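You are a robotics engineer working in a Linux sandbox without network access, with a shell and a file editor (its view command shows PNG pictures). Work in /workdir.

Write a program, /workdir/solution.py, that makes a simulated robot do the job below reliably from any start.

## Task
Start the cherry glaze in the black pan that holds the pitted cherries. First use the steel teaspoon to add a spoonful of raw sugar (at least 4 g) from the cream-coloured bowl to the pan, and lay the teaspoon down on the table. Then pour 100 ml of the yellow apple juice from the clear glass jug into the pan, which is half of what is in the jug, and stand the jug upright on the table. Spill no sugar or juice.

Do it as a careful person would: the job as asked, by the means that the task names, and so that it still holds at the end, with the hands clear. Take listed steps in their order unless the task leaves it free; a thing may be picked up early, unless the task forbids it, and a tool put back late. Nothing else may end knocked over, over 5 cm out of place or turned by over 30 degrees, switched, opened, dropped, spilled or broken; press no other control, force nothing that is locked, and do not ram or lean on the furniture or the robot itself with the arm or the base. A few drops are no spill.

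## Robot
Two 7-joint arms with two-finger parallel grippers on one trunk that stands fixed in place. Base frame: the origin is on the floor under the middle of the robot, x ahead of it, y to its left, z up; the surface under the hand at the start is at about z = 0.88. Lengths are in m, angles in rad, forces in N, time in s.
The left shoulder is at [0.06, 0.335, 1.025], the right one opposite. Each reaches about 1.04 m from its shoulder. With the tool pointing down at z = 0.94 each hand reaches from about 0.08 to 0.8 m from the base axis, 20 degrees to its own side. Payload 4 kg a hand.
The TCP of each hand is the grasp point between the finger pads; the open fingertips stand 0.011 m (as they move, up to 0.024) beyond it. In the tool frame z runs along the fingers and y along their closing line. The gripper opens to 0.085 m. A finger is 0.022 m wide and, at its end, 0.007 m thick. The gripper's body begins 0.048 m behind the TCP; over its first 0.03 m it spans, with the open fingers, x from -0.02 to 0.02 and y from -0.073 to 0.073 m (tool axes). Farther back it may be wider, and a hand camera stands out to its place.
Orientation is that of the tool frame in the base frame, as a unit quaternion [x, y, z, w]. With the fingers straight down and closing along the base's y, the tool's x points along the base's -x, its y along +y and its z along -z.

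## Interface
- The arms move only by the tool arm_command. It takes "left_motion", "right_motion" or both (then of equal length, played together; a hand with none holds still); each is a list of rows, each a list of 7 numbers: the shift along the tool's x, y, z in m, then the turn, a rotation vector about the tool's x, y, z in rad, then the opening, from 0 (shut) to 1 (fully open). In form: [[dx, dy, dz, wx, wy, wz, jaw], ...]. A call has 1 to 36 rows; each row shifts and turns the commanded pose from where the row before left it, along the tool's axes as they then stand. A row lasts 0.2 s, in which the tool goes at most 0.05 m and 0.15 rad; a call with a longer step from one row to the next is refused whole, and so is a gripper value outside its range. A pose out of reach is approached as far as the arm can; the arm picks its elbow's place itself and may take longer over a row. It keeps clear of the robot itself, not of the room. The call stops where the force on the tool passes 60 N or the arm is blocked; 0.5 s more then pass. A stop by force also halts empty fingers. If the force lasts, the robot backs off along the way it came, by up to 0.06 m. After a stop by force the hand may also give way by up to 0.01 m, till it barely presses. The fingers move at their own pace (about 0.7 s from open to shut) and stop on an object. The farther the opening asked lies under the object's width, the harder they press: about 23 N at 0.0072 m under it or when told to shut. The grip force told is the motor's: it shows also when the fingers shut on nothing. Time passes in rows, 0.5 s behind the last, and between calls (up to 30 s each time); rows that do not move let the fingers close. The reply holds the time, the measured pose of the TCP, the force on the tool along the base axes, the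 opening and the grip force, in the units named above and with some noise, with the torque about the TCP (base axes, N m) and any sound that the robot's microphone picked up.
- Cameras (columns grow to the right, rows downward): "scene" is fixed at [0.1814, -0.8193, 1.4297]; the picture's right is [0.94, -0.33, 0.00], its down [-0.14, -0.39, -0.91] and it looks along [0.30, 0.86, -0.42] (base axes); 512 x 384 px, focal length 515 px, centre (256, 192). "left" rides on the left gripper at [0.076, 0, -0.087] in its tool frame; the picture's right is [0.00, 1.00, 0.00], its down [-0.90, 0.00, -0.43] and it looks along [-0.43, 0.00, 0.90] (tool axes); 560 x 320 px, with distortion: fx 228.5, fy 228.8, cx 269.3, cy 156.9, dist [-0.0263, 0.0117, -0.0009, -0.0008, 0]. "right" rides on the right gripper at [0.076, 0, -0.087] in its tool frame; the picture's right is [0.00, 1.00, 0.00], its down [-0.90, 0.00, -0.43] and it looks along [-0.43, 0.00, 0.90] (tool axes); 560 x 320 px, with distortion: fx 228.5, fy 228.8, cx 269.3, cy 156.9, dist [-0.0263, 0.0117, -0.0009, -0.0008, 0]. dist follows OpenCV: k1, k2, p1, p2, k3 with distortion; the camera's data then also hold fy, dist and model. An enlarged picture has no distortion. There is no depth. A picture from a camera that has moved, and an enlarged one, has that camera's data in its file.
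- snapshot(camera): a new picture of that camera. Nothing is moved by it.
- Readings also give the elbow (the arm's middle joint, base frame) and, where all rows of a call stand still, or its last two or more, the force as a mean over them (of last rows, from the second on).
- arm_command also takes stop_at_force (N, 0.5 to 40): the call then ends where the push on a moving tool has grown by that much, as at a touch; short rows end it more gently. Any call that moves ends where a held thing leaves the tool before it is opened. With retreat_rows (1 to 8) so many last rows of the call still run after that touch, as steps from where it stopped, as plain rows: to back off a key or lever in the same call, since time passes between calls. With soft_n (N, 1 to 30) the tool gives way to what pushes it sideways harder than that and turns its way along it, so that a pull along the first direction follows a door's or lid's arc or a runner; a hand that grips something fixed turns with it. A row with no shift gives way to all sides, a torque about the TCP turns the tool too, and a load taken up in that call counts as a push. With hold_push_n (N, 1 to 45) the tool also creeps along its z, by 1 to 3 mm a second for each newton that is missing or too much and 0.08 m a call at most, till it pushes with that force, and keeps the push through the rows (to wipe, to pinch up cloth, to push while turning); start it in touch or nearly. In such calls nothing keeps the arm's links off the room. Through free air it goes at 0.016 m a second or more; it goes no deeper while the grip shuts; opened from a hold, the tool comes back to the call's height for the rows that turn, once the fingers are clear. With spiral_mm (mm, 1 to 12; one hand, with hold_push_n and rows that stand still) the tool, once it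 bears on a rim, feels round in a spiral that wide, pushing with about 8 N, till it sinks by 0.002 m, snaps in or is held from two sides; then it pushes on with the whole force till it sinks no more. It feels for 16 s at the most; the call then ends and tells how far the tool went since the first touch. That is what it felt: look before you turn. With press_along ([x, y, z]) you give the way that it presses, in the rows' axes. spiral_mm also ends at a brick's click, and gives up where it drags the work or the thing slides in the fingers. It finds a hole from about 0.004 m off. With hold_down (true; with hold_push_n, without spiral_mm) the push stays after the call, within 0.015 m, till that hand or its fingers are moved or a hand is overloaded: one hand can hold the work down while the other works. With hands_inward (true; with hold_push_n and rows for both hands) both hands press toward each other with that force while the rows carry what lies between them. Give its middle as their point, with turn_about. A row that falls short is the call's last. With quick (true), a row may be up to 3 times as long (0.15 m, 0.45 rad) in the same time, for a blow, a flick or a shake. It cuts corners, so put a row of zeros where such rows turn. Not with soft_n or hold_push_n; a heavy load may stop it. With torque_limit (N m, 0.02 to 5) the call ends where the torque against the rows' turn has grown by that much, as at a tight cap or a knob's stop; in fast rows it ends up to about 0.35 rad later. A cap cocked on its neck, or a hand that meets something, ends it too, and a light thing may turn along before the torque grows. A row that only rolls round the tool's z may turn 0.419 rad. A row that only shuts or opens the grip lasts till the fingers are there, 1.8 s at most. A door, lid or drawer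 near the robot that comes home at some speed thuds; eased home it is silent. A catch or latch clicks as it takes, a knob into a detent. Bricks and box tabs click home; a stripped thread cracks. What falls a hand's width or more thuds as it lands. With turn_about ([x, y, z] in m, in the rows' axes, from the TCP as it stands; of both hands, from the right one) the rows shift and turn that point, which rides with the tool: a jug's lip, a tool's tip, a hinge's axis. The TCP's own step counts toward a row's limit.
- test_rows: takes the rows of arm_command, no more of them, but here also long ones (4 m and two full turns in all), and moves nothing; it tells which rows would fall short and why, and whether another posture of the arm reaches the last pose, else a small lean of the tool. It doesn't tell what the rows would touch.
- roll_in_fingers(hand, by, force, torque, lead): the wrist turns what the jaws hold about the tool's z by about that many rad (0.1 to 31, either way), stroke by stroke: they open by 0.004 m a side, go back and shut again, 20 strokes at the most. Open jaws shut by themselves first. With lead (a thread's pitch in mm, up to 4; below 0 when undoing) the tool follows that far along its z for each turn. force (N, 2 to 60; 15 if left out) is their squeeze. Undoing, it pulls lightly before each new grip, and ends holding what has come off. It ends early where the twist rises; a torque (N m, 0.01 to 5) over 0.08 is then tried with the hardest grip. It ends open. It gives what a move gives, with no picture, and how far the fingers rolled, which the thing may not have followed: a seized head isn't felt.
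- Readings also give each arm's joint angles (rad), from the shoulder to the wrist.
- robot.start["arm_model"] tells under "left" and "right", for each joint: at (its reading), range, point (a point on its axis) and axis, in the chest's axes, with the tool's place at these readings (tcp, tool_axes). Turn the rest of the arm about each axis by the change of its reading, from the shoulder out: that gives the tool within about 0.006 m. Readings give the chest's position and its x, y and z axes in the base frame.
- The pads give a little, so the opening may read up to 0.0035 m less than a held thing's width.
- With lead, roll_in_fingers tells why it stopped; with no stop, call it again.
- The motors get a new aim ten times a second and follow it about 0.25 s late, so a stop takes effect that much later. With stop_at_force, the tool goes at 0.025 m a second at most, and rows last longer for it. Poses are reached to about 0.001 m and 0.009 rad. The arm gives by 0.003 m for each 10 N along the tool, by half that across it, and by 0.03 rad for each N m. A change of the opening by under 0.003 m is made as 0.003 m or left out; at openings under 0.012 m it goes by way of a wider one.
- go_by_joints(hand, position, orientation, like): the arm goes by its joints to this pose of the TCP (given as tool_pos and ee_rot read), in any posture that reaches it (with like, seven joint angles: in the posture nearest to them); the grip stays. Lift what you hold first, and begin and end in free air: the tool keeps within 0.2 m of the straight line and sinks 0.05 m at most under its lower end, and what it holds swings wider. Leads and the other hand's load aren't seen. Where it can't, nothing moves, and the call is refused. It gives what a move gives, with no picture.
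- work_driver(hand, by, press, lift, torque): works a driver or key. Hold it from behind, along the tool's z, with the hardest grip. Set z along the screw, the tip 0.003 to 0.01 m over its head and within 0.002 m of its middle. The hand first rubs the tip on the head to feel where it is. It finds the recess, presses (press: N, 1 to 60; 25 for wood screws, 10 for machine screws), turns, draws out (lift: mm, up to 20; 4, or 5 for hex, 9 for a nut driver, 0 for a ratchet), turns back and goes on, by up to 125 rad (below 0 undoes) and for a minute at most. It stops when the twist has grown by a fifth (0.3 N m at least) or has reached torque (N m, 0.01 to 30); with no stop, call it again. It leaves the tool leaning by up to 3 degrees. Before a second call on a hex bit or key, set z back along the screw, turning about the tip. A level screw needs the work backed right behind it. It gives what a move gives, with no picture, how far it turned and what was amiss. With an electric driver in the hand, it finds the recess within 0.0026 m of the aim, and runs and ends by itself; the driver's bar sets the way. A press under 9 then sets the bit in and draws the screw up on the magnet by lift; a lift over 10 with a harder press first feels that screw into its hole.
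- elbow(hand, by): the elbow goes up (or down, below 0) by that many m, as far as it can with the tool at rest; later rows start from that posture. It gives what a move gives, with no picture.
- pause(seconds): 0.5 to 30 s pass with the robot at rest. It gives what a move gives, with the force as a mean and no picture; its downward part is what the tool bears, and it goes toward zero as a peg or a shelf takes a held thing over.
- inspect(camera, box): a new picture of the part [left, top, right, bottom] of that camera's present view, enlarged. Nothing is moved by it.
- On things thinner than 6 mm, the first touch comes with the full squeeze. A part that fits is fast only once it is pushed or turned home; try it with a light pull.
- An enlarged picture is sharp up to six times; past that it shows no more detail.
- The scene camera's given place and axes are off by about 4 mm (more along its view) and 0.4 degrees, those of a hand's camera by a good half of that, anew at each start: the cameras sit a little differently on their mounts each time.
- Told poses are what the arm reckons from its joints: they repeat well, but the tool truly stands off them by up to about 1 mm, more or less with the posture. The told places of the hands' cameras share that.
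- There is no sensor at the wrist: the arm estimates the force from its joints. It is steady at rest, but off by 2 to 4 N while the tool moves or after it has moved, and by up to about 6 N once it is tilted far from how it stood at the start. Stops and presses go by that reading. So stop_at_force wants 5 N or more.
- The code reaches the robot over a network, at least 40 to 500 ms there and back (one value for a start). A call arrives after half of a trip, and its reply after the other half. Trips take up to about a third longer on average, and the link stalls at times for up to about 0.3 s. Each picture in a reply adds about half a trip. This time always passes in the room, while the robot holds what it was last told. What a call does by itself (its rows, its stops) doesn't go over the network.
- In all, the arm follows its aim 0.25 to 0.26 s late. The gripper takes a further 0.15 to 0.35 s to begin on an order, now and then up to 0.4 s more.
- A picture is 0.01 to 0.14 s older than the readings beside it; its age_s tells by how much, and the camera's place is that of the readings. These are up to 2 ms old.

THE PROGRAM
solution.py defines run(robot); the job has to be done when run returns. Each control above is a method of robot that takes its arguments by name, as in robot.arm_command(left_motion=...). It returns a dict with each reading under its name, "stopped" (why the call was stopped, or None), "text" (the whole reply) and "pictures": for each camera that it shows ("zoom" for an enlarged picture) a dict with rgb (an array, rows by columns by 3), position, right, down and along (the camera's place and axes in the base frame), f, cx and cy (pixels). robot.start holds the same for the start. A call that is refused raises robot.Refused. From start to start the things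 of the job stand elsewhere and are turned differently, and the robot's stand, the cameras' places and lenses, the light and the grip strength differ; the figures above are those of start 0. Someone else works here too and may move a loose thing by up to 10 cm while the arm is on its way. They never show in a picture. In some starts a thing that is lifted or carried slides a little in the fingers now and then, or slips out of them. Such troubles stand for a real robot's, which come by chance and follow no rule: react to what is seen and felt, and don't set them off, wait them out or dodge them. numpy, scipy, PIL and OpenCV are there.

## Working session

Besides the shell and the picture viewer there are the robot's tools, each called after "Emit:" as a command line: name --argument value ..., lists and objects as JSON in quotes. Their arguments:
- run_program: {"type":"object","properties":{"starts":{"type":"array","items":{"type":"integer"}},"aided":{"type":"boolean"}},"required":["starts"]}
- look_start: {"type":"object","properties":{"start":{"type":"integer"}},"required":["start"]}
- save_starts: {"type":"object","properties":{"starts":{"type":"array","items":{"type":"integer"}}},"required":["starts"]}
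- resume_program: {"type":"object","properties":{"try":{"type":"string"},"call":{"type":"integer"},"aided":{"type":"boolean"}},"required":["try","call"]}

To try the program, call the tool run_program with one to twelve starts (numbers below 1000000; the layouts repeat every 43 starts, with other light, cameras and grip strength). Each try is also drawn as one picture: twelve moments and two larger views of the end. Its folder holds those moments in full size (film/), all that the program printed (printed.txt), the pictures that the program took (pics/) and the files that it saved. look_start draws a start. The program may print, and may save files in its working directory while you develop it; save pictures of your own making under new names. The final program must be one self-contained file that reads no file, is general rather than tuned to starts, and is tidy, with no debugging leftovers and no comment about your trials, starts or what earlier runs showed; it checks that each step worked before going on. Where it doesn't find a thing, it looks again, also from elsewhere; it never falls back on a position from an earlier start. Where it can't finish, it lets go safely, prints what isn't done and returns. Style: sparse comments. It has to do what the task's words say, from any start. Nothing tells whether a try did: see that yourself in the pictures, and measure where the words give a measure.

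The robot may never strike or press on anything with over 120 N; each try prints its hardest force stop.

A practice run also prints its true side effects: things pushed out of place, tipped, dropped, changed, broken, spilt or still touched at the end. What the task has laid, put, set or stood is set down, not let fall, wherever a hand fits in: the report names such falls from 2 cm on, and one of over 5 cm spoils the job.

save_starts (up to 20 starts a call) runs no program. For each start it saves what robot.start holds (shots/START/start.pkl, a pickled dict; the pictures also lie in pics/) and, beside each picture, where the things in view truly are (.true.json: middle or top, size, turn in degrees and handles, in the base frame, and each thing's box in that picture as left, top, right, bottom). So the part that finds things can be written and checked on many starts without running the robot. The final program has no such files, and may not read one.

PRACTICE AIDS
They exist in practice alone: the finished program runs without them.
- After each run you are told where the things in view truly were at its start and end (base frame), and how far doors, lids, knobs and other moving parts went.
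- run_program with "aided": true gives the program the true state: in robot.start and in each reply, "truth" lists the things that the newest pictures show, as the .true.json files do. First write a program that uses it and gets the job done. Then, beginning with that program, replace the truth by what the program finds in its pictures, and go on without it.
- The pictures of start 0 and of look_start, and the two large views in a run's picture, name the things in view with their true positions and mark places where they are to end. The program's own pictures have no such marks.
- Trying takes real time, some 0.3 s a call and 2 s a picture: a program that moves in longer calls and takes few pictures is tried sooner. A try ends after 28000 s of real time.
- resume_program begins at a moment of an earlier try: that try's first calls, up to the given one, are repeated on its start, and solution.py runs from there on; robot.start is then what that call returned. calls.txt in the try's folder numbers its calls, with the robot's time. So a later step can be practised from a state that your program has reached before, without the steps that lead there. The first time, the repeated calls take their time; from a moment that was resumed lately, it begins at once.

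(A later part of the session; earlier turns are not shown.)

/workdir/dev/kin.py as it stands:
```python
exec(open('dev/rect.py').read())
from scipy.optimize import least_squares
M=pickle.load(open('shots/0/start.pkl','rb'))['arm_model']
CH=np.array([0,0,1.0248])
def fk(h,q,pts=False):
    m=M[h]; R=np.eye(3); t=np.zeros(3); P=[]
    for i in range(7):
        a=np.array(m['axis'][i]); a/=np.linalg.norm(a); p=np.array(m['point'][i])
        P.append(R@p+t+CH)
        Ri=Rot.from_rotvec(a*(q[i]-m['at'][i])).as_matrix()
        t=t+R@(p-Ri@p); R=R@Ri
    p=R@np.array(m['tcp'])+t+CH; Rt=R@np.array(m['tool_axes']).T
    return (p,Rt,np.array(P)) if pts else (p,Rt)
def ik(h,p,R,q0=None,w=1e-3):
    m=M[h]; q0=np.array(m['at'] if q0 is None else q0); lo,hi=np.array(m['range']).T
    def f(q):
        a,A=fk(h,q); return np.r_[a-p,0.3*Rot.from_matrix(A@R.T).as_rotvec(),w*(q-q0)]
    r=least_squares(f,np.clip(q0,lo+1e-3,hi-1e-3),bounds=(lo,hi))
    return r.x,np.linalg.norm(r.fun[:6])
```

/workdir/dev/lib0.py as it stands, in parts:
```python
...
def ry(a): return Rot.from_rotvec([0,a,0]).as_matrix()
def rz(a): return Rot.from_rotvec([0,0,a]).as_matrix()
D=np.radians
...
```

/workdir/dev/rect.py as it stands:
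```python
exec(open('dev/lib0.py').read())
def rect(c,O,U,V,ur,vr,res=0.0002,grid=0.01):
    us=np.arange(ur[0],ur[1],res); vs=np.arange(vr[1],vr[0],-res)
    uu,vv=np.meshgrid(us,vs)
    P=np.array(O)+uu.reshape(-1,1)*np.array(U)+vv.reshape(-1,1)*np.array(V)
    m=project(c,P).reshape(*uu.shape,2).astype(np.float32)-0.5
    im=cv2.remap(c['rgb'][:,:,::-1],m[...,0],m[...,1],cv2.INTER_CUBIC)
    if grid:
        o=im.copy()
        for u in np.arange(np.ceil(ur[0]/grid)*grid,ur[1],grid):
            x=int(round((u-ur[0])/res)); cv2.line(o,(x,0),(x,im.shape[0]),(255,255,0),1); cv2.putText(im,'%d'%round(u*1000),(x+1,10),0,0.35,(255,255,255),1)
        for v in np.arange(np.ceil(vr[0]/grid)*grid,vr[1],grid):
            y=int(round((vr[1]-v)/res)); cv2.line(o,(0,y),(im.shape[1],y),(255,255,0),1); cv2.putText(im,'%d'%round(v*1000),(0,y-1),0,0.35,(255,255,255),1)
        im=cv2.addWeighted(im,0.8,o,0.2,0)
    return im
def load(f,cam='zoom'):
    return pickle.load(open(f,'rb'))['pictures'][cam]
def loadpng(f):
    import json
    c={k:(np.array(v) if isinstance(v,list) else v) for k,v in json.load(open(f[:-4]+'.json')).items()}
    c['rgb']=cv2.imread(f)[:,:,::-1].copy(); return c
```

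Emit:
run_program --starts '[7]' --aided true

```text
start 7: the program ran to its end; ended at 161 s after 123 calls; force stops 0; side effects: none; picture: runs/011_start7/film.png
truly, at the start (base frame, m): teaspoon middle [0.39, 0.356, 0.887], turned 55.0 degrees; cream sugar bowl middle [0.61, 0.2, 0.905], turned -90.0 degrees; black pan middle [0.53, -0.095, 0.933], turned -90.0 degrees; wooden table top [0.65, 0.05, 0.88], turned -90.0 degrees; glass juice jug middle [0.63, -0.263, 0.948], turned -90.0 degrees; pitted cherry middle [0.505, 0.064, 0.895], turned 32.0 degrees; pitted cherry middle [0.487, 0.043, 0.895], turned -30.0 degrees; pitted cherry middle [0.531, 0.071, 0.895], turned -51.0 degrees; pitted cherry middle [0.519, 0.048, 0.895], turned -103.0 degrees; pitted cherry middle [0.477, 0.021, 0.895], turned -2.0 degrees; pitted cherry middle [0.505, 0.022, 0.895], turned -78.0 degrees; pitted cherry middle [0.563, 0.063, 0.895], turned -143.0 degrees; pitted cherry middle [0.544, 0.046, 0.895], turned 180.0 degrees; pitted cherry middle [0.536, 0.019, 0.896], turned -159.0 degrees; pitted cherry middle [0.583, 0.048, 0.895], turned 102.0 degrees; pitted cherry middle [0.568, 0.024, 0.895], turned 127.0 degrees
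truly, at the end (base frame, m): teaspoon middle [0.39, 0.356, 0.887], turned 55.0 degrees; cream sugar bowl middle [0.61, 0.2, 0.905], turned -90.0 degrees; black pan middle [0.53, -0.095, 0.933], turned -90.0 degrees; wooden table top [0.65, 0.05, 0.88], turned -90.0 degrees; glass juice jug middle [0.62, -0.279, 0.948], turned -101.0 degrees; lime middle [0.8, -0.345, 0.924], turned -87.0 degrees; lime middle [0.814, -0.421, 0.925], turned -90.0 degrees; lime middle [0.833, -0.292, 0.925], turned -92.0 degrees; green apple middle [0.861, -0.365, 0.935], turned -90.0 degrees; beef short rib middle [0.606, -0.667, 0.907], turned 10.0 degrees; green apple middle [0.896, -0.442, 0.934], turned -90.0 degrees; pitted cherry middle [0.477, 0.021, 0.895], turned -2.0 degrees; lime middle [0.914, -0.387, 0.961], turned -75.0 degrees; pitted cherry middle [0.487, 0.043, 0.895], turned -30.0 degrees; pitted cherry middle [0.505, 0.022, 0.895], turned -78.0 degrees; pitted cherry middle [0.519, 0.048, 0.895], turned -103.0 degrees
.431, 1.897]
g 0.007 10 jug [0.625, -0.259, 0.965] -98.0 10 in tool [0.0232 0.0003 0.0574] F 0.0115 
g 0.007 25 jug [0.628, -0.237, 0.971] -98.0 25 in tool [ 0.0236 -0.      0.0578] F 0.0115 
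g 0.007 45 jug [0.632, -0.208, 0.974] -98.0 45 in tool [0.0233 0.0002 0.0585] F 0.0115 [0.555, 0.869, 0.634, 0.677, -0.133, 1.785, 1.318]
g 0.007 0 jug [0.623, -0.272, 0.955] -98.0 0 in tool [0.0233 0.     0.0574] F 0.0115 [-0.007, 0.644, 0.387, 1.23, -0.661, 1.436, 1.897]
a2 closed 0.0112 20.2 [-0.8, -0.3, 1.5] [-0.26, 0.08, -0.08]
a2 0 0 jug [0.622, -0.271, 0.948] -99.0 0 in tool [0.0021 0.0004 0.0572] F 0.0112 
a2 0.007 0 jug [0.623, -0.272, 0.95] -99.0 3 in tool [-0.0011  0.0003  0.0577] F 0.0112 [-0.398, 0.874, 0.168, 1.337, -1.119, 1.628, 2.316]
a2 0.007 10 jug [0.624, -0.263, 0.959] -99.0 16 in tool [-0.0051  0.0002  0.0572] F 0.0112 
right go [ 0.6137 -0.3231  0.9771] err [-0.0005 -0.002   0.0036] [ 0.8091 -0.4769 -0.0179] F [-0.2, -3.1, 5.7] open 0.0112 t 117.1 [-0.417, 0.88, 0.148, 1.33, -1.119, 1.644, 2.323] ["right joints allow a turn about the tool's z of: [5.411, -2.094]"]
right go [ 0.6052 -0.3768  0.9955] err [ 0.0009  0.0026 -0.0019] [-1.0545  0.4865  0.2132] F [-0.6, 1.2, 0.6] open 0.0509 t 122.2 [-0.485, 0.888, 0.162, 1.225, -1.061, 1.728, 2.272] ["right joints allow a turn about the tool's z of: [5.411, -0.873]"]
a closed 0.0115 21.0 [-0.1, -0.3, 1.8] [-0.37, -0.03, -0.26]
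a 0 0 jug [0.62, -0.273, 0.948] -101.0 0 in tool [0.0002 0.0003 0.0647] F 0.0115 
a 0.007 0 jug [0.62, -0.273, 0.951] -101.0 3 in tool [-0.0035 -0.0002  0.0649] F 0.0115 [-0.463, 0.902, 0.122, 1.374, -1.155, 1.649, 2.37]
a 0.007 10 jug [0.622, -0.263, 0.959] -101.0 16 in tool [-0.006  -0.      0.0656] F 0.0115 
right go [ 0.6084 -0.3324  0.9772] err [-0.0001 -0.0018  0.0025] [ 0.6016 -0.3031  0.0331] F [-0.5, -3.0, 6.6] open 0.0115 t 138.2 [-0.476, 0.906, 0.108, 1.368, -1.154, 1.656, 2.367] ["right joints allow a turn about the tool's z of: [5.411, -0.698]"]
h closed 0.012 20.5 [-2.1, -2.7, 2.3] [-0.43, -0.19, -0.35]
h 0 0 jug [0.62, -0.275, 0.949] -101.0 1 in tool [-0.01   -0.0002  0.0776] F 0.012 
h 0.007 0 jug [0.62, -0.275, 0.952] -101.0 5 in tool [-0.015   0.0006  0.0771] F 0.012 [-0.567, 1.002, 0.021, 1.339, -1.189, 1.731, 2.409]
right go [ 0.5943 -0.4052  0.9826] err [-0.0002  0.0023 -0.002 ] [-0.0633  0.242  -0.1376] F [-2.0, 0.1, 0.8] open 0.0515 t 160.9 [-0.651, 1.04, 0.031, 1.23, -1.14, 1.819, 2.372] ["right joints allow a turn about the tool's z of: [5.411, -0.698]"]
```

```bash
cd /workdir; cat runs/011_start7/printed.txt | cut -c1-200 | head -40
```

```text
d2 closed 0.0115 21.0 [0.3, -0.5, 0.8] [-0.03, 0.09, 0.13]
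d2 0 0 jug [0.63, -0.263, 0.948] -90.0 0 in tool [ 0.0192 -0.0006  0.0578] F 0.0115 
d2 0.007 0 jug [0.629, -0.263, 0.952] -90.0 2 in tool [ 0.0172 -0.0006  0.0584] F 0.0115 [-0.108, 0.764, 0.342, 1.101, -0.785, 1.585, 2.065]
d2 0.007 10 jug [0.63, -0.251, 0.964] -90.0 11 in tool [0.0172 0.0003 0.0587] F 0.0115 
d2 0.007 25 jug [0.63, -0.231, 0.971] -90.0 27 in tool [ 0.0166 -0.0001  0.0593] F 0.0115 
d2 0.007 45 jug [0.629, -0.199, 0.973] -90.0 47 in tool [ 0.0179 -0.0014  0.0589] F 0.0115 [0.527, 0.771, 0.607, 0.838, -0.234, 1.642, 1.487]
d2 0.007 0 jug [0.63, -0.264, 0.953] -90.0 2 in tool [ 0.0169 -0.0002  0.059 ] F 0.0115 [-0.117, 0.768, 0.337, 1.096, -0.791, 1.593, 2.059]
f closed 0.0115 20.3 [-0.5, -0.5, 1.0] [-0.02, 0.01, -0.02]
f 0 0 jug [0.627, -0.266, 0.948] -93.0 1 in tool [ 0.0096 -0.      0.059 ] F 0.0115 
f 0.007 0 jug [0.627, -0.269, 0.952] -93.0 5 in tool [0.0053 0.0001 0.06  ] F 0.0115 [-0.269, 0.833, 0.25, 1.157, -0.953, 1.646, 2.171]
right go [ 0.6243 -0.3178  0.9804] err [ 0.0006 -0.002   0.0036] [ 0.5124 -0.2446 -0.1492] F [-0.3, -2.6, 5.5] open 0.0115 t 59.5 [-0.274, 0.833, 0.246, 1.171, -0.96, 1.635, 2.182] ["right joints allo
right go [ 0.6219 -0.3637  1.017 ] err [-0.0013  0.0026 -0.0037] [-0.1605  0.243  -0.1947] F [0.5, 2.4, 1.4] open 0.0512 t 63.8 [-0.344, 0.833, 0.248, 1.058, -0.93, 1.744, 2.135] ["right joints allow 
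g closed 0.0115 20.9 [-0.5, -0.2, 2.9] [-0.05, 0.15, 0.13]
g 0 0 jug [0.623, -0.271, 0.948] -98.0 0 in tool [0.0237 0.0001 0.0575] F 0.0115 
g 0.007 0 jug [0.623, -0.271, 0.952] -98.0 1 in tool [ 0.0231 -0.0004  0.0576] F 0.0115 [0.002, 0.646, 0.396, 1.232, -0.663, 1.431, 1.897]
g 0.007 10 jug [0.625, -0.259, 0.965] -98.0 10 in tool [0.0232 0.0003 0.0574] F 0.0115 
g 0.007 25 jug [0.628, -0.237, 0.971] -98.0 25 in tool [ 0.0236 -0.      0.0578] F 0.0115 
g 0.007 45 jug [0.632, -0.208, 0.974] -98.0 45 in tool [0.0233 0.0002 0.0585] F 0.0115 [0.555, 0.869, 0.634, 0.677, -0.133, 1.785, 1.318]
g 0.007 0 jug [0.623, -0.272, 0.955] -98.0 0 in tool [0.0233 0.     0.0574] F 0.0115 [-0.007, 0.644, 0.387, 1.23, -0.661, 1.436, 1.897]
a2 closed 0.0112 20.2 [-0.8, -0.3, 1.5] [-0.26, 0.08, -0.08]
a2 0 0 jug [0.622, -0.271, 0.948] -99.0 0 in tool [0.0021 0.0004 0.0572] F 0.0112 
a2 0.007 0 jug [0.623, -0.272, 0.95] -99.0 3 in tool [-0.0011  0.0003  0.0577] F 0.0112 [-0.398, 0.874, 0.168, 1.337, -1.119, 1.628, 2.316]
a2 0.007 10 jug [0.624, -0.263, 0.959] -99.0 16 in tool [-0.0051  0.0002  0.0572] F 0.0112 
right go [ 0.6137 -0.3231  0.9771] err [-0.0005 -0.002   0.0036] [ 0.8091 -0.4769 -0.0179] F [-0.2, -3.1, 5.7] open 0.0112 t 117.1 [-0.417, 0.88, 0.148, 1.33, -1.119, 1.644, 2.323] ["right joints allo
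right go [ 0.6052 -0.3768  0.9955] err [ 0.0009  0.0026 -0.0019] [-1.0545  0.4865  0.2132] F [-0.6, 1.2, 0.6] open 0.0509 t 122.2 [-0.485, 0.888, 0.162, 1.225, -1.061, 1.728, 2.272] ["right joints all
a closed 0.0115 21.0 [-0.1, -0.3, 1.8] [-0.37, -0.03, -0.26]
a 0 0 jug [0.62, -0.273, 0.948] -101.0 0 in tool [0.0002 0.0003 0.0647] F 0.0115 
a 0.007 0 jug [0.62, -0.273, 0.951] -101.0 3 in tool [-0.0035 -0.0002  0.0649] F 0.0115 [-0.463, 0.902, 0.122, 1.374, -1.155, 1.649, 2.37]
a 0.007 10 jug [0.622, -0.263, 0.959] -101.0 16 in tool [-0.006  -0.      0.0656] F 0.0115 
right go [ 0.6084 -0.3324  0.9772] err [-0.0001 -0.0018  0.0025] [ 0.6016 -0.3031  0.0331] F [-0.5, -3.0, 6.6] open 0.0115 t 138.2 [-0.476, 0.906, 0.108, 1.368, -1.154, 1.656, 2.367] ["right joints al
h closed 0.012 20.5 [-2.1, -2.7, 2.3] [-0.43, -0.19, -0.35]
h 0 0 jug [0.62, -0.275, 0.949] -101.0 1 in tool [-0.01   -0.0002  0.0776] F 0.012 
h 0.007 0 jug [0.62, -0.275, 0.952] -101.0 5 in tool [-0.015   0.0006  0.0771] F 0.012 [-0.567, 1.002, 0.021, 1.339, -1.189, 1.731, 2.409]
right go [ 0.5943 -0.4052  0.9826] err [-0.0002  0.0023 -0.002 ] [-0.0633  0.242  -0.1376] F [-2.0, 0.1, 0.8] open 0.0515 t 160.9 [-0.651, 1.04, 0.031, 1.23, -1.14, 1.819, 2.372] ["right joints allow 
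```

```bash
cd /workdir; cat > /tmp/a.py <<'E'
exec(open('dev/kin.py').read())
import sys
def margin(p,R):
    # best joint-6 angle over the elbow swivel and wrist distance
    S=np.array([0.06,-0.335,1.025]); W=p-R[:,2]*0.3095; d=np.linalg.norm(W-S); a,b=0.421,0.3146
    if d>a+b: return d,9
    u=(W-S)/d; ang=np.arccos(np.clip(u@R[:,2],-1,1)); be=np.arccos((b*b+d*d-a*a)/(2*b*d))
    return d,abs(ang-be)
LIP=np.array([0.051,0,0.134])
for al in (65,55):
  a=D(al); Rjt=np.array([[np.sin(a),0,np.cos(a)],[0,-1,0],[np.cos(a),0,-np.sin(a)]]); pjt=np.array([-0.0495,0,0.088])-Rjt[:,2]*0.024
  for pan in [(0.58,0.0),(0.53,0.05),(0.58,-0.05),(0.48,-0.05)]:
    for psi in (110,125,140,155,170,185):
        o=[]
        d=np.array([np.cos(D(psi)),np.sin(D(psi)),0])
        for th,z,back in [(0,0.18,0.16),(25,0.16,0.10),(40,0.135,0.06),(55,0.11,0.04),(65,0.1,0.04),(76,0.09,0.04)]:
            R=rz(D(psi))@ry(D(th)); L=np.array([*pan,0.88+z])-d*back
            dd,j6=margin(L+R@(pjt-LIP),R@Rjt); o.append('%2d: %.3f %.2f'%(th,dd,j6))
        print(al,pan,psi,' | '.join(o))
E
python3 /tmp/a.py
```

```text
65 (0.58, 0.0) 110  0: 0.720 1.88 | 25: 0.701 1.73 | 40: 0.695 1.70 | 55: 0.699 1.73 | 65: 0.704 1.77 | 76: 0.710 1.82
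65 (0.58, 0.0) 125  0: 0.805 9.00 | 25: 0.748 9.00 | 40: 0.714 1.73 | 55: 0.691 1.57 | 65: 0.683 1.51 | 76: 0.675 1.48
65 (0.58, 0.0) 140  0: 0.881 9.00 | 25: 0.791 9.00 | 40: 0.731 1.81 | 55: 0.684 1.42 | 65: 0.661 1.28 | 76: 0.639 1.16
65 (0.58, 0.0) 155  0: 0.945 9.00 | 25: 0.829 9.00 | 40: 0.747 9.00 | 55: 0.677 1.28 | 65: 0.641 1.07 | 76: 0.604 0.87
65 (0.58, 0.0) 170  0: 0.997 9.00 | 25: 0.860 9.00 | 40: 0.761 9.00 | 55: 0.672 1.17 | 65: 0.623 0.88 | 76: 0.572 0.62
65 (0.58, 0.0) 185  0: 1.033 9.00 | 25: 0.883 9.00 | 40: 0.770 9.00 | 55: 0.667 1.08 | 65: 0.610 0.74 | 76: 0.547 0.41
65 (0.53, 0.05) 110  0: 0.674 1.63 | 25: 0.671 1.63 | 40: 0.678 1.67 | 55: 0.692 1.76 | 65: 0.702 1.83 | 76: 0.714 1.93
65 (0.53, 0.05) 125  0: 0.760 9.00 | 25: 0.718 1.83 | 40: 0.696 1.67 | 55: 0.685 1.60 | 65: 0.682 1.58 | 76: 0.681 1.58
65 (0.53, 0.05) 140  0: 0.840 9.00 | 25: 0.763 9.00 | 40: 0.714 1.69 | 55: 0.677 1.45 | 65: 0.661 1.35 | 76: 0.645 1.27
65 (0.53, 0.05) 155  0: 0.909 9.00 | 25: 0.804 9.00 | 40: 0.731 1.78 | 55: 0.670 1.31 | 65: 0.640 1.13 | 76: 0.609 0.97
65 (0.53, 0.05) 170  0: 0.966 9.00 | 25: 0.838 9.00 | 40: 0.745 9.00 | 55: 0.664 1.18 | 65: 0.621 0.94 | 76: 0.575 0.70
65 (0.53, 0.05) 185  0: 1.009 9.00 | 25: 0.864 9.00 | 40: 0.757 9.00 | 55: 0.659 1.08 | 65: 0.605 0.78 | 76: 0.547 0.47
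65 (0.58, -0.05) 110  0: 0.725 1.95 | 25: 0.693 1.70 | 40: 0.678 1.62 | 55: 0.674 1.60 | 65: 0.675 1.61 | 76: 0.678 1.63
65 (0.58, -0.05) 125  0: 0.806 9.00 | 25: 0.738 9.00 | 40: 0.696 1.62 | 55: 0.667 1.45 | 65: 0.654 1.38 | 76: 0.643 1.32
65 (0.58, -0.05) 140  0: 0.878 9.00 | 25: 0.780 9.00 | 40: 0.714 1.65 | 55: 0.660 1.31 | 65: 0.633 1.16 | 76: 0.606 1.03
65 (0.58, -0.05) 155  0: 0.938 9.00 | 25: 0.816 9.00 | 40: 0.729 1.72 | 55: 0.653 1.18 | 65: 0.613 0.96 | 76: 0.572 0.76
65 (0.58, -0.05) 170  0: 0.984 9.00 | 25: 0.844 9.00 | 40: 0.741 9.00 | 55: 0.648 1.07 | 65: 0.597 0.79 | 76: 0.542 0.51
65 (0.58, -0.05) 185  0: 1.017 9.00 | 25: 0.864 9.00 | 40: 0.750 9.00 | 55: 0.644 1.00 | 65: 0.584 0.67 | 76: 0.519 0.33
65 (0.48, -0.05) 110  0: 0.636 1.59 | 25: 0.610 1.48 | 40: 0.601 1.45 | 55: 0.602 1.46 | 65: 0.606 1.48 | 76: 0.613 1.52
65 (0.48, -0.05) 125  0: 0.714 1.95 | 25: 0.654 1.58 | 40: 0.618 1.42 | 55: 0.595 1.32 | 65: 0.587 1.28 | 76: 0.580 1.26
65 (0.48, -0.05) 140  0: 0.784 9.00 | 25: 0.694 1.71 | 40: 0.635 1.39 | 55: 0.588 1.18 | 65: 0.566 1.08 | 76: 0.545 0.99
65 (0.48, -0.05) 155  0: 0.844 9.00 | 25: 0.730 1.93 | 40: 0.650 1.38 | 55: 0.582 1.06 | 65: 0.546 0.89 | 76: 0.510 0.73
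65 (0.48, -0.05) 170  0: 0.892 9.00 | 25: 0.760 9.00 | 40: 0.663 1.38 | 55: 0.576 0.95 | 65: 0.529 0.73 | 76: 0.479 0.49
65 (0.48, -0.05) 185  0: 0.927 9.00 | 25: 0.781 9.00 | 40: 0.672 1.38 | 55: 0.572 0.87 | 65: 0.515 0.59 | 76: 0.453 0.29
55 (0.58, 0.0) 110  0: 0.729 1.99 | 25: 0.707 1.78 | 40: 0.698 1.72 | 55: 0.699 1.73 | 65: 0.704 1.77 | 76: 0.711 1.82
55 (0.58, 0.0) 125  0: 0.823 9.00 | 25: 0.765 9.00 | 40: 0.729 1.90 | 55: 0.704 1.67 | 65: 0.694 1.60 | 76: 0.685 1.54
55 (0.58, 0.0) 140  0: 0.906 9.00 | 25: 0.819 9.00 | 40: 0.759 9.00 | 55: 0.709 1.61 | 65: 0.684 1.43 | 76: 0.659 1.29
55 (0.58, 0.0) 155  0: 0.976 9.00 | 25: 0.866 9.00 | 40: 0.785 9.00 | 55: 0.713 1.56 | 65: 0.675 1.29 | 76: 0.634 1.06
55 (0.58, 0.0) 170  0: 1.032 9.00 | 25: 0.904 9.00 | 40: 0.806 9.00 | 55: 0.717 1.52 | 65: 0.667 1.17 | 76: 0.612 0.86
55 (0.58, 0.0) 185  0: 1.072 9.00 | 25: 0.931 9.00 | 40: 0.822 9.00 | 55: 0.720 1.50 | 65: 0.661 1.07 | 76: 0.595 0.71
55 (0.53, 0.05) 110  0: 0.678 1.67 | 25: 0.672 1.63 | 40: 0.676 1.65 | 55: 0.688 1.73 | 65: 0.698 1.80 | 76: 0.711 1.90
55 (0.53, 0.05) 125  0: 0.775 9.00 | 25: 0.731 1.99 | 40: 0.706 1.75 | 55: 0.692 1.65 | 65: 0.689 1.63 | 76: 0.687 1.62
55 (0.53, 0.05) 140  0: 0.862 9.00 | 25: 0.787 9.00 | 40: 0.737 9.00 | 55: 0.697 1.59 | 65: 0.679 1.47 | 76: 0.661 1.37
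55 (0.53, 0.05) 155  0: 0.938 9.00 | 25: 0.837 9.00 | 40: 0.764 9.00 | 55: 0.702 1.53 | 65: 0.669 1.32 | 76: 0.635 1.13
55 (0.53, 0.05) 170  0: 1.000 9.00 | 25: 0.879 9.00 | 40: 0.788 9.00 | 55: 0.706 1.48 | 65: 0.661 1.19 | 76: 0.612 0.92
55 (0.53, 0.05) 185  0: 1.047 9.00 | 25: 0.911 9.00 | 40: 0.806 9.00 | 55: 0.709 1.45 | 65: 0.654 1.08 | 76: 0.593 0.75
55 (0.58, -0.05) 110  0: 0.737 9.00 | 25: 0.703 1.78 | 40: 0.685 1.67 | 55: 0.678 1.63 | 65: 0.679 1.63 | 76: 0.681 1.65
55 (0.58, -0.05) 125  0: 0.826 9.00 | 25: 0.760 9.00 | 40: 0.716 1.78 | 55: 0.683 1.56 | 65: 0.669 1.47 | 76: 0.655 1.40
55 (0.58, -0.05) 140  0: 0.905 9.00 | 25: 0.811 9.00 | 40: 0.744 9.00 | 55: 0.688 1.49 | 65: 0.659 1.32 | 76: 0.630 1.16
55 (0.58, -0.05) 155  0: 0.970 9.00 | 25: 0.855 9.00 | 40: 0.769 9.00 | 55: 0.692 1.44 | 65: 0.650 1.19 | 76: 0.606 0.95
55 (0.58, -0.05) 170  0: 1.021 9.00 | 25: 0.889 9.00 | 40: 0.788 9.00 | 55: 0.695 1.40 | 65: 0.643 1.08 | 76: 0.585 0.77
55 (0.58, -0.05) 185  0: 1.056 9.00 | 25: 0.913 9.00 | 40: 0.802 9.00 | 55: 0.698 1.37 | 65: 0.638 1.00 | 76: 0.570 0.63
55 (0.48, -0.05) 110  0: 0.647 1.66 | 25: 0.618 1.53 | 40: 0.605 1.47 | 55: 0.604 1.47 | 65: 0.608 1.49 | 76: 0.614 1.53
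55 (0.48, -0.05) 125  0: 0.733 2.18 | 25: 0.672 1.70 | 40: 0.634 1.51 | 55: 0.608 1.39 | 65: 0.599 1.35 | 76: 0.590 1.31
55 (0.48, -0.05) 140  0: 0.810 9.00 | 25: 0.723 1.96 | 40: 0.662 1.56 | 55: 0.613 1.32 | 65: 0.589 1.20 | 76: 0.565 1.10
55 (0.48, -0.05) 155  0: 0.875 9.00 | 25: 0.767 9.00 | 40: 0.687 1.62 | 55: 0.617 1.25 | 65: 0.580 1.07 | 76: 0.541 0.90
55 (0.48, -0.05) 170  0: 0.927 9.00 | 25: 0.802 9.00 | 40: 0.707 1.70 | 55: 0.621 1.20 | 65: 0.573 0.96 | 76: 0.519 0.72
55 (0.48, -0.05) 185  0: 0.965 9.00 | 25: 0.828 9.00 | 40: 0.723 1.78 | 55: 0.623 1.16 | 65: 0.567 0.88 | 76: 0.502 0.57
```

```bash
cd /workdir && ls && ls dev runs && cat dev/lib0.py && cat dev/e3.py && cat dev/e5.py
```

```text
dev
pics
runs
shots
solution.py
start0
v
dev:
e1.py
e2.py
e3.py
e4.py
e5.py
e6.py
kin.py
lib0.py
mont.py
rect.py
summ.py
tile.py

runs:
004_start2
005_start20
005_start21
005_start5
005_start6
006_start2
007_start1
008_start6
009_start1
010_start0
010_start1
010_start10
010_start11
010_start12
010_start2
010_start3
010_start4
010_start5
010_start7
010_start8
010_start9
011_start7
import numpy as np, cv2, pickle
from scipy.spatial.transform import Rotation as Rot
np.set_printoptions(precision=4, suppress=True, linewidth=160)
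DOWN = np.diag([-1.0, 1.0, -1.0])
def rx(a): return Rot.from_rotvec([a,0,0]).as_matrix()
def ry(a): return Rot.from_rotvec([0,a,0]).as_matrix()
def rz(a): return Rot.from_rotvec([0,0,a]).as_matrix()
D=np.radians
class Bot:
    def __init__(s, robot):
        s.r=robot; s.last=robot.start; s.truth=robot.start.get('truth'); s.n=0
        s.jaw={h:(1.0 if robot.start[h+'_opening']>0.08 else 0.0) for h in ('left','right')}
    def take(s, rep):
        if 'left_tool_pos' in rep: s.last=rep
        if rep.get('truth'): s.truth=rep['truth']
        return rep
    def pose(s,h): return np.array(s.last[h+'_tool_pos']), Rot.from_quat(s.last[h+'_ee_rot']).as_matrix()
    def rows(s,h,way,jaw=None,step=0.04,turn=0.12):
        p,R=s.pose(h); out=[]
        if jaw is not None: s.jaw[h]=jaw
        for q,Q in way:
            q=np.array(q,float); w=Rot.from_matrix(R.T@Q).as_rotvec()
            n=max(1,int(np.ceil(max(np.linalg.norm(q-p)/step,np.linalg.norm(w)/turn))))
            d=(q-p)/n; dR=Rot.from_rotvec(w/n).as_matrix()
            for i in range(n):
                out.append([*map(float,R.T@d),*map(float,w/n),s.jaw[h]]); R=R@dR
            p=q
        return out
    def play(s,h,rows,**kw):
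        for i in range(0,len(rows),36):
            rep=s.take(s.r.arm_command(**{h+'_motion':rows[i:i+36]},**kw))
            if rep['stopped']: print('stopped',rep['stopped']); break
        return rep
    def go(s,h,p,R,jaw=None,step=0.04,turn=0.12,**kw):
        rep=s.play(h,s.rows(h,[(p,R)],jaw,step,turn),**kw)
        a,A=s.pose(h)
        e=np.degrees(Rot.from_matrix(A@R.T).as_rotvec())
        if np.linalg.norm(a-p)>0.003 or np.linalg.norm(e)>1.5:
            print(h,'go',np.array(p),'err',a-p,e,'F',rep[h+'_ft_force'],'open',rep[h+'_opening'],'t',rep['time_s'],rep[h+'_joint angles'],[l for l in rep['text'].splitlines() if not l.startswith(('left_','right_','chest','time'))])
        return rep
    def save(s,name,rep):
        pickle.dump(rep,open(name+'.pkl','wb'))
def thing(truth,name):
    if isinstance(truth,dict):
        truth=truth.get('things',truth)
    for t in truth:
        if t['name']==name: return t
def project(c,P):
    P=np.atleast_2d(P)-c['position']; x=P@c['right']/(P@c['along']); y=P@c['down']/(P@c['along'])
    if 'dist' in c:
        k1,k2,p1,p2,k3=c['dist']; r=x*x+y*y; g=1+k1*r+k2*r*r+k3*r**3
        x,y=x*g+2*p1*x*y+p2*(r+2*x*x),y*g+p1*(r+2*y*y)+2*p2*x*y
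    return np.stack([c['cx']+c['f']*x,c['cy']+c.get('fy',c['f'])*y],-1)
def box_of(c,P,r):
    P=np.array(P); u=project(c,P)[0]; s=c['f']*r/((P-c['position'])@c['along'])
    H,W=c['rgb'].shape[:2]
    return [int(max(0,u[0]-s)),int(max(0,u[1]-s)),int(min(W,u[0]+s)),int(min(H,u[1]+s))]
CAM=np.array([0.076,0,-0.087]); LOOK=np.array([-0.43,0,0.903])
def view_pose(target,R,dist):
    return np.array(target)-R@(CAM+LOOK*dist)
FL=np.diag([1.,-1,-1]); Z0=0.88
LEAN=D(12); GU=-0.030
def run(robot):
    b=Bot(robot); T=b.truth
    sp=thing(T,'teaspoon'); bowl=np.array(thing(T,'cream sugar bowl')['centre']); pan=np.array(thing(T,'black pan')['centre'])+[0,0.095,0]
    h='left'
    yaw=D(sp['yaw']); S=np.array([*sp['centre'][:2],Z0]); RS=rz(yaw)
    Rg=RS@ry(-LEAN)@FL
    tipc=S+RS@[GU,0,0.0023]
    pg=tipc-Rg[:,2]*0.0235
    b.go(h,pg+[0,0,0.08],Rg,jaw=0.3)
    b.save('pre',robot.snapshot(camera=h))
    b.go(h,pg+[0,0,0.006],Rg)
    robot.pause(seconds=0.5)
    rep=b.go(h,pg+[0,0,-0.006],Rg,step=0.0006,stop_at_force=6)
    print(rep['text'])
    p,R=b.pose(h); print('touch',p-pg)
    rep=b.take(robot.pause(seconds=0.5)); print(rep['left_ft_force'],rep['left_tool_pos'])
    b.go(h,p+[0,0,0.002],Rg)
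    b.jaw[h]=0
    rep=b.play(h,[[0,0,0,0,0,0,0]]*3); print(rep['text'])
    p,R=b.pose(h)
    # spoon pose in tool
    Rts=R.T@RS; pts=R.T@(S-p)
    b.save('grip',robot.snapshot(camera=h))
    b.go(h,p+[0,0,0.10],Rg,step=0.02)
    rep=robot.snapshot(camera=h); b.save('held',rep); print(thing(rep['truth'],'teaspoon'))
    TIP=np.array([0.070,0,0.0095])
    def tool_for(tip,yaw,pitch,roll=0):
        Rs=rz(yaw)@ry(pitch)@rx(roll); o=np.array(tip)-Rs@TIP; Rt=Rs@Rts.T
        return o-Rt@pts,Rt
    sy=D(-105); d=np.array([np.cos(sy),np.sin(sy),0]); B=np.array([bowl[0],bowl[1],Z0])
    def bp(x,z,pit): return tool_for(B+d*x+[0,0,z],sy,D(pit))
    # observer
    Ro=rz(D(60))@ry(D(-25))@DOWN
    b.go('right',view_pose(B+[0,0,0.03],Ro,0.42),Ro)
    def obs(n,t=None):
        rep=robot.snapshot(camera='right'); t=B+[0,0,0.04] if t is None else t
        b.save(n+'_o',robot.inspect(camera='right',box=box_of(rep['pictures']['right'],t,0.06)))
        rep=robot.snapshot(camera=h); p,R=b.pose(h); s=thing(rep['truth'],'teaspoon')
        if s: print(n,'spoon in tool',R.T@(np.array(s['centre'])-p),s['tilt'],s['yaw'])
        b.save(n+'_h',robot.inspect(camera=h,box=box_of(rep['pictures'][h],p+R@(pts+Rts@[0.045,0,0.01]),0.035)))
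    b.go(h,*bp(-0.02,0.10,30))
    b.go(h,*bp(-0.022,0.045,55)); obs('s1')
    b.play(h,b.rows(h,[bp(-0.016,0.014,55)],step=0.004,turn=0.05)); obs('s2')
    b.play(h,b.rows(h,[bp(0.008,0.011,38),bp(0.028,0.015,26)],step=0.004,turn=0.05)); obs('s3')
    b.play(h,b.rows(h,[bp(0.036,0.030,15),bp(0.036,0.055,2),bp(0.036,0.075,0)],step=0.004,turn=0.05)); obs('s4')
    P=np.array([pan[0],pan[1],Z0])
    b.go(h,*tool_for(P+d*0.02+[0,0,0.085],sy,0),step=0.01); obs('s5',P+[0,0,0.06])
    b.go(h,*tool_for(P+d*0.02+[0,0,0.055],sy,D(20)),step=0.01)
    b.go(h,*tool_for(P+d*0.02+[0,0,0.05],sy,D(45),D(40)),step=0.01,turn=0.08); obs('s6',P+[0,0,0.02])
    b.go(h,*tool_for(P+d*0.02+[0,0,0.12],sy,0),step=0.03); obs('s7',P+[0,0,0.02])
Z0=0.88
def run(robot):
    b=Bot(robot); T=b.truth; h='right'
    def jugpose():
        rep=robot.snapshot(camera='left'); j=thing(rep['truth'],'glass juice jug'); return j,rep
    j=thing(T,'glass juice jug')
    Ro=rz(D(-60))@ry(D(-35))@DOWN
    b.go('left',view_pose(np.array(j['centre'])+[0,0,0.05],Ro,0.5),Ro)
    first=True
    for name,al,tip in [('d2',55,(-0.0485,0.085)),('f',40,(-0.0475,0.083)),('g',65,(-0.0495,0.088)),('a2',25,(-0.045,0.080)),('a',20,(-0.052,0.082)),('h',10,(-0.066,0.088))]:
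        j,_=jugpose(); al=D(al)
        RJ=rz(D(j['yaw']+180)); J=np.array([*j['centre'][:2],Z0])+RJ@[0.014,0,0]
        Rjt=np.array([[np.sin(al),0,np.cos(al)],[0,-1,0],[np.cos(al),0,-np.sin(al)]])
        pjt=np.array([tip[0],0,tip[1]])-Rjt[:,2]*0.024
        def tool(dz,th):
            R=RJ@ry(th); c=np.array([0.042,0,0.0]); return J+[0,0,dz]+RJ@c+R@(pjt-c),R@Rjt
        pg,Rg=tool(0,0)
        if first:
            b.go(h,[pg[0]-0.1,pg[1]-0.1,1.12],rz(D(-45))@ry(D(10))@DOWN,jaw=0.6,step=0.03,turn=0.08)
            b.go(h,pg-Rg[:,2]*0.07+[0,0,0.05],Rg,jaw=0.6,step=0.03,turn=0.08); first=False
        b.go(h,pg-Rg[:,2]*0.06,Rg,jaw=0.6,turn=0.08)
        b.go(h,pg,Rg,step=0.01)
        b.jaw[h]=0; rep=b.play(h,[[0,0,0,0,0,0,0]]*3); print(name,'closed',rep[h+'_opening'],rep[h+'_gripper_force'],rep[h+'_ft_force'],rep[h+'_moment'])
        done=[]
        for dz,th in [(0,0),(0.007,0),(0.007,10),(0.007,25),(0.007,45),(0.007,0)]:
            b.go(h,*tool(dz,D(th)),step=0.005,turn=0.05); rep=b.take(robot.pause(seconds=1)); done.append((dz,th))
            j,s=jugpose(); p,R=b.pose(h)
            print(name,dz,th,'jug',j['centre'],j['yaw'],j['tilt'],'in tool',R.T@(np.array(j['centre'])-p),'F',rep[h+'_opening'],rep[h+'_joint angles'] if th in (0,45) and dz else '')
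            if dz==0: robot.inspect(camera='left',box=box_of(s['pictures']['left'],j['centre'],0.1))
            if j['tilt']-th>4: break
        b.go(h,*tool(0.007,0),step=0.005,turn=0.05)
        b.go(h,*tool(0.002,0),step=0.003)
        b.jaw[h]=0.6; b.play(h,[[0,0,0,0,0,0,0.6]]*3)
        b.go(h,pg-Rg[:,2]*0.06,Rg)
```

```bash
cd /workdir && cat dev/rect.py dev/kin.py dev/tile.py dev/mont.py; nproc; free -g
```

```text
exec(open('dev/lib0.py').read())
def rect(c,O,U,V,ur,vr,res=0.0002,grid=0.01):
    us=np.arange(ur[0],ur[1],res); vs=np.arange(vr[1],vr[0],-res)
    uu,vv=np.meshgrid(us,vs)
    P=np.array(O)+uu.reshape(-1,1)*np.array(U)+vv.reshape(-1,1)*np.array(V)
    m=project(c,P).reshape(*uu.shape,2).astype(np.float32)-0.5
    im=cv2.remap(c['rgb'][:,:,::-1],m[...,0],m[...,1],cv2.INTER_CUBIC)
    if grid:
        o=im.copy()
        for u in np.arange(np.ceil(ur[0]/grid)*grid,ur[1],grid):
            x=int(round((u-ur[0])/res)); cv2.line(o,(x,0),(x,im.shape[0]),(255,255,0),1); cv2.putText(im,'%d'%round(u*1000),(x+1,10),0,0.35,(255,255,255),1)
        for v in np.arange(np.ceil(vr[0]/grid)*grid,vr[1],grid):
            y=int(round((vr[1]-v)/res)); cv2.line(o,(0,y),(im.shape[1],y),(255,255,0),1); cv2.putText(im,'%d'%round(v*1000),(0,y-1),0,0.35,(255,255,255),1)
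        im=cv2.addWeighted(im,0.8,o,0.2,0)
    return im
def load(f,cam='zoom'):
    return pickle.load(open(f,'rb'))['pictures'][cam]
def loadpng(f):
    import json
    c={k:(np.array(v) if isinstance(v,list) else v) for k,v in json.load(open(f[:-4]+'.json')).items()}
    c['rgb']=cv2.imread(f)[:,:,::-1].copy(); return c
exec(open('dev/rect.py').read())
from scipy.optimize import least_squares
M=pickle.load(open('shots/0/start.pkl','rb'))['arm_model']
CH=np.array([0,0,1.0248])
def fk(h,q,pts=False):
    m=M[h]; R=np.eye(3); t=np.zeros(3); P=[]
    for i in range(7):
        a=np.array(m['axis'][i]); a/=np.linalg.norm(a); p=np.array(m['point'][i])
        P.append(R@p+t+CH)
        Ri=Rot.from_rotvec(a*(q[i]-m['at'][i])).as_matrix()
        t=t+R@(p-Ri@p); R=R@Ri
    p=R@np.array(m['tcp'])+t+CH; Rt=R@np.array(m['tool_axes']).T
    return (p,Rt,np.array(P)) if pts else (p,Rt)
def ik(h,p,R,q0=None,w=1e-3):
    m=M[h]; q0=np.array(m['at'] if q0 is None else q0); lo,hi=np.array(m['range']).T
    def f(q):
        a,A=fk(h,q); return np.r_[a-p,0.3*Rot.from_matrix(A@R.T).as_rotvec(),w*(q-q0)]
    r=least_squares(f,np.clip(q0,lo+1e-3,hi-1e-3),bounds=(lo,hi))
    return r.x,np.linalg.norm(r.fun[:6])
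import sys,cv2,numpy as np
out=sys.argv[1]; cols=int(sys.argv[2]); fs=sys.argv[3:]
ims=[cv2.imread(f) for f in fs]
H=max(i.shape[0] for i in ims); W=max(i.shape[1] for i in ims)
T=[]
for f,i in zip(fs,ims):
    c=np.zeros((H,W,3),np.uint8); c[:i.shape[0],:i.shape[1]]=i
    p=f.split('/'); cv2.putText(c,(p[1] if len(p)>2 else '')+' '+p[-1][:-4],(3,12),0,0.4,(0,255,255),1); T.append(c)
while len(T)%cols: T.append(T[0]*0)
cv2.imwrite(out,np.vstack([np.hstack(T[i:i+cols]) for i in range(0,len(T),cols)]))
print([i.shape for i in ims][:12])
import pickle,sys,numpy as np,cv2
cam=sys.argv[1]; ss=list(map(int,sys.argv[3:])); out=sys.argv[2]
ims=[]
for s in ss:
    d=pickle.load(open(f'shots/{s}/start.pkl','rb'))
    im=d['pictures'][cam]['rgb'][:,:,::-1].copy()
    cv2.putText(im,str(s),(5,20),0,0.7,(0,255,255),2)
    ims.append(im)
while len(ims)%3: ims.append(ims[0]*0)
cv2.imwrite(out,np.vstack([np.hstack(ims[i:i+3]) for i in range(0,len(ims),3)]))
2
               total        used        free      shared  buff/cache   available
Mem:               3           0           3           0           0           3
Swap:              0           0           0
```

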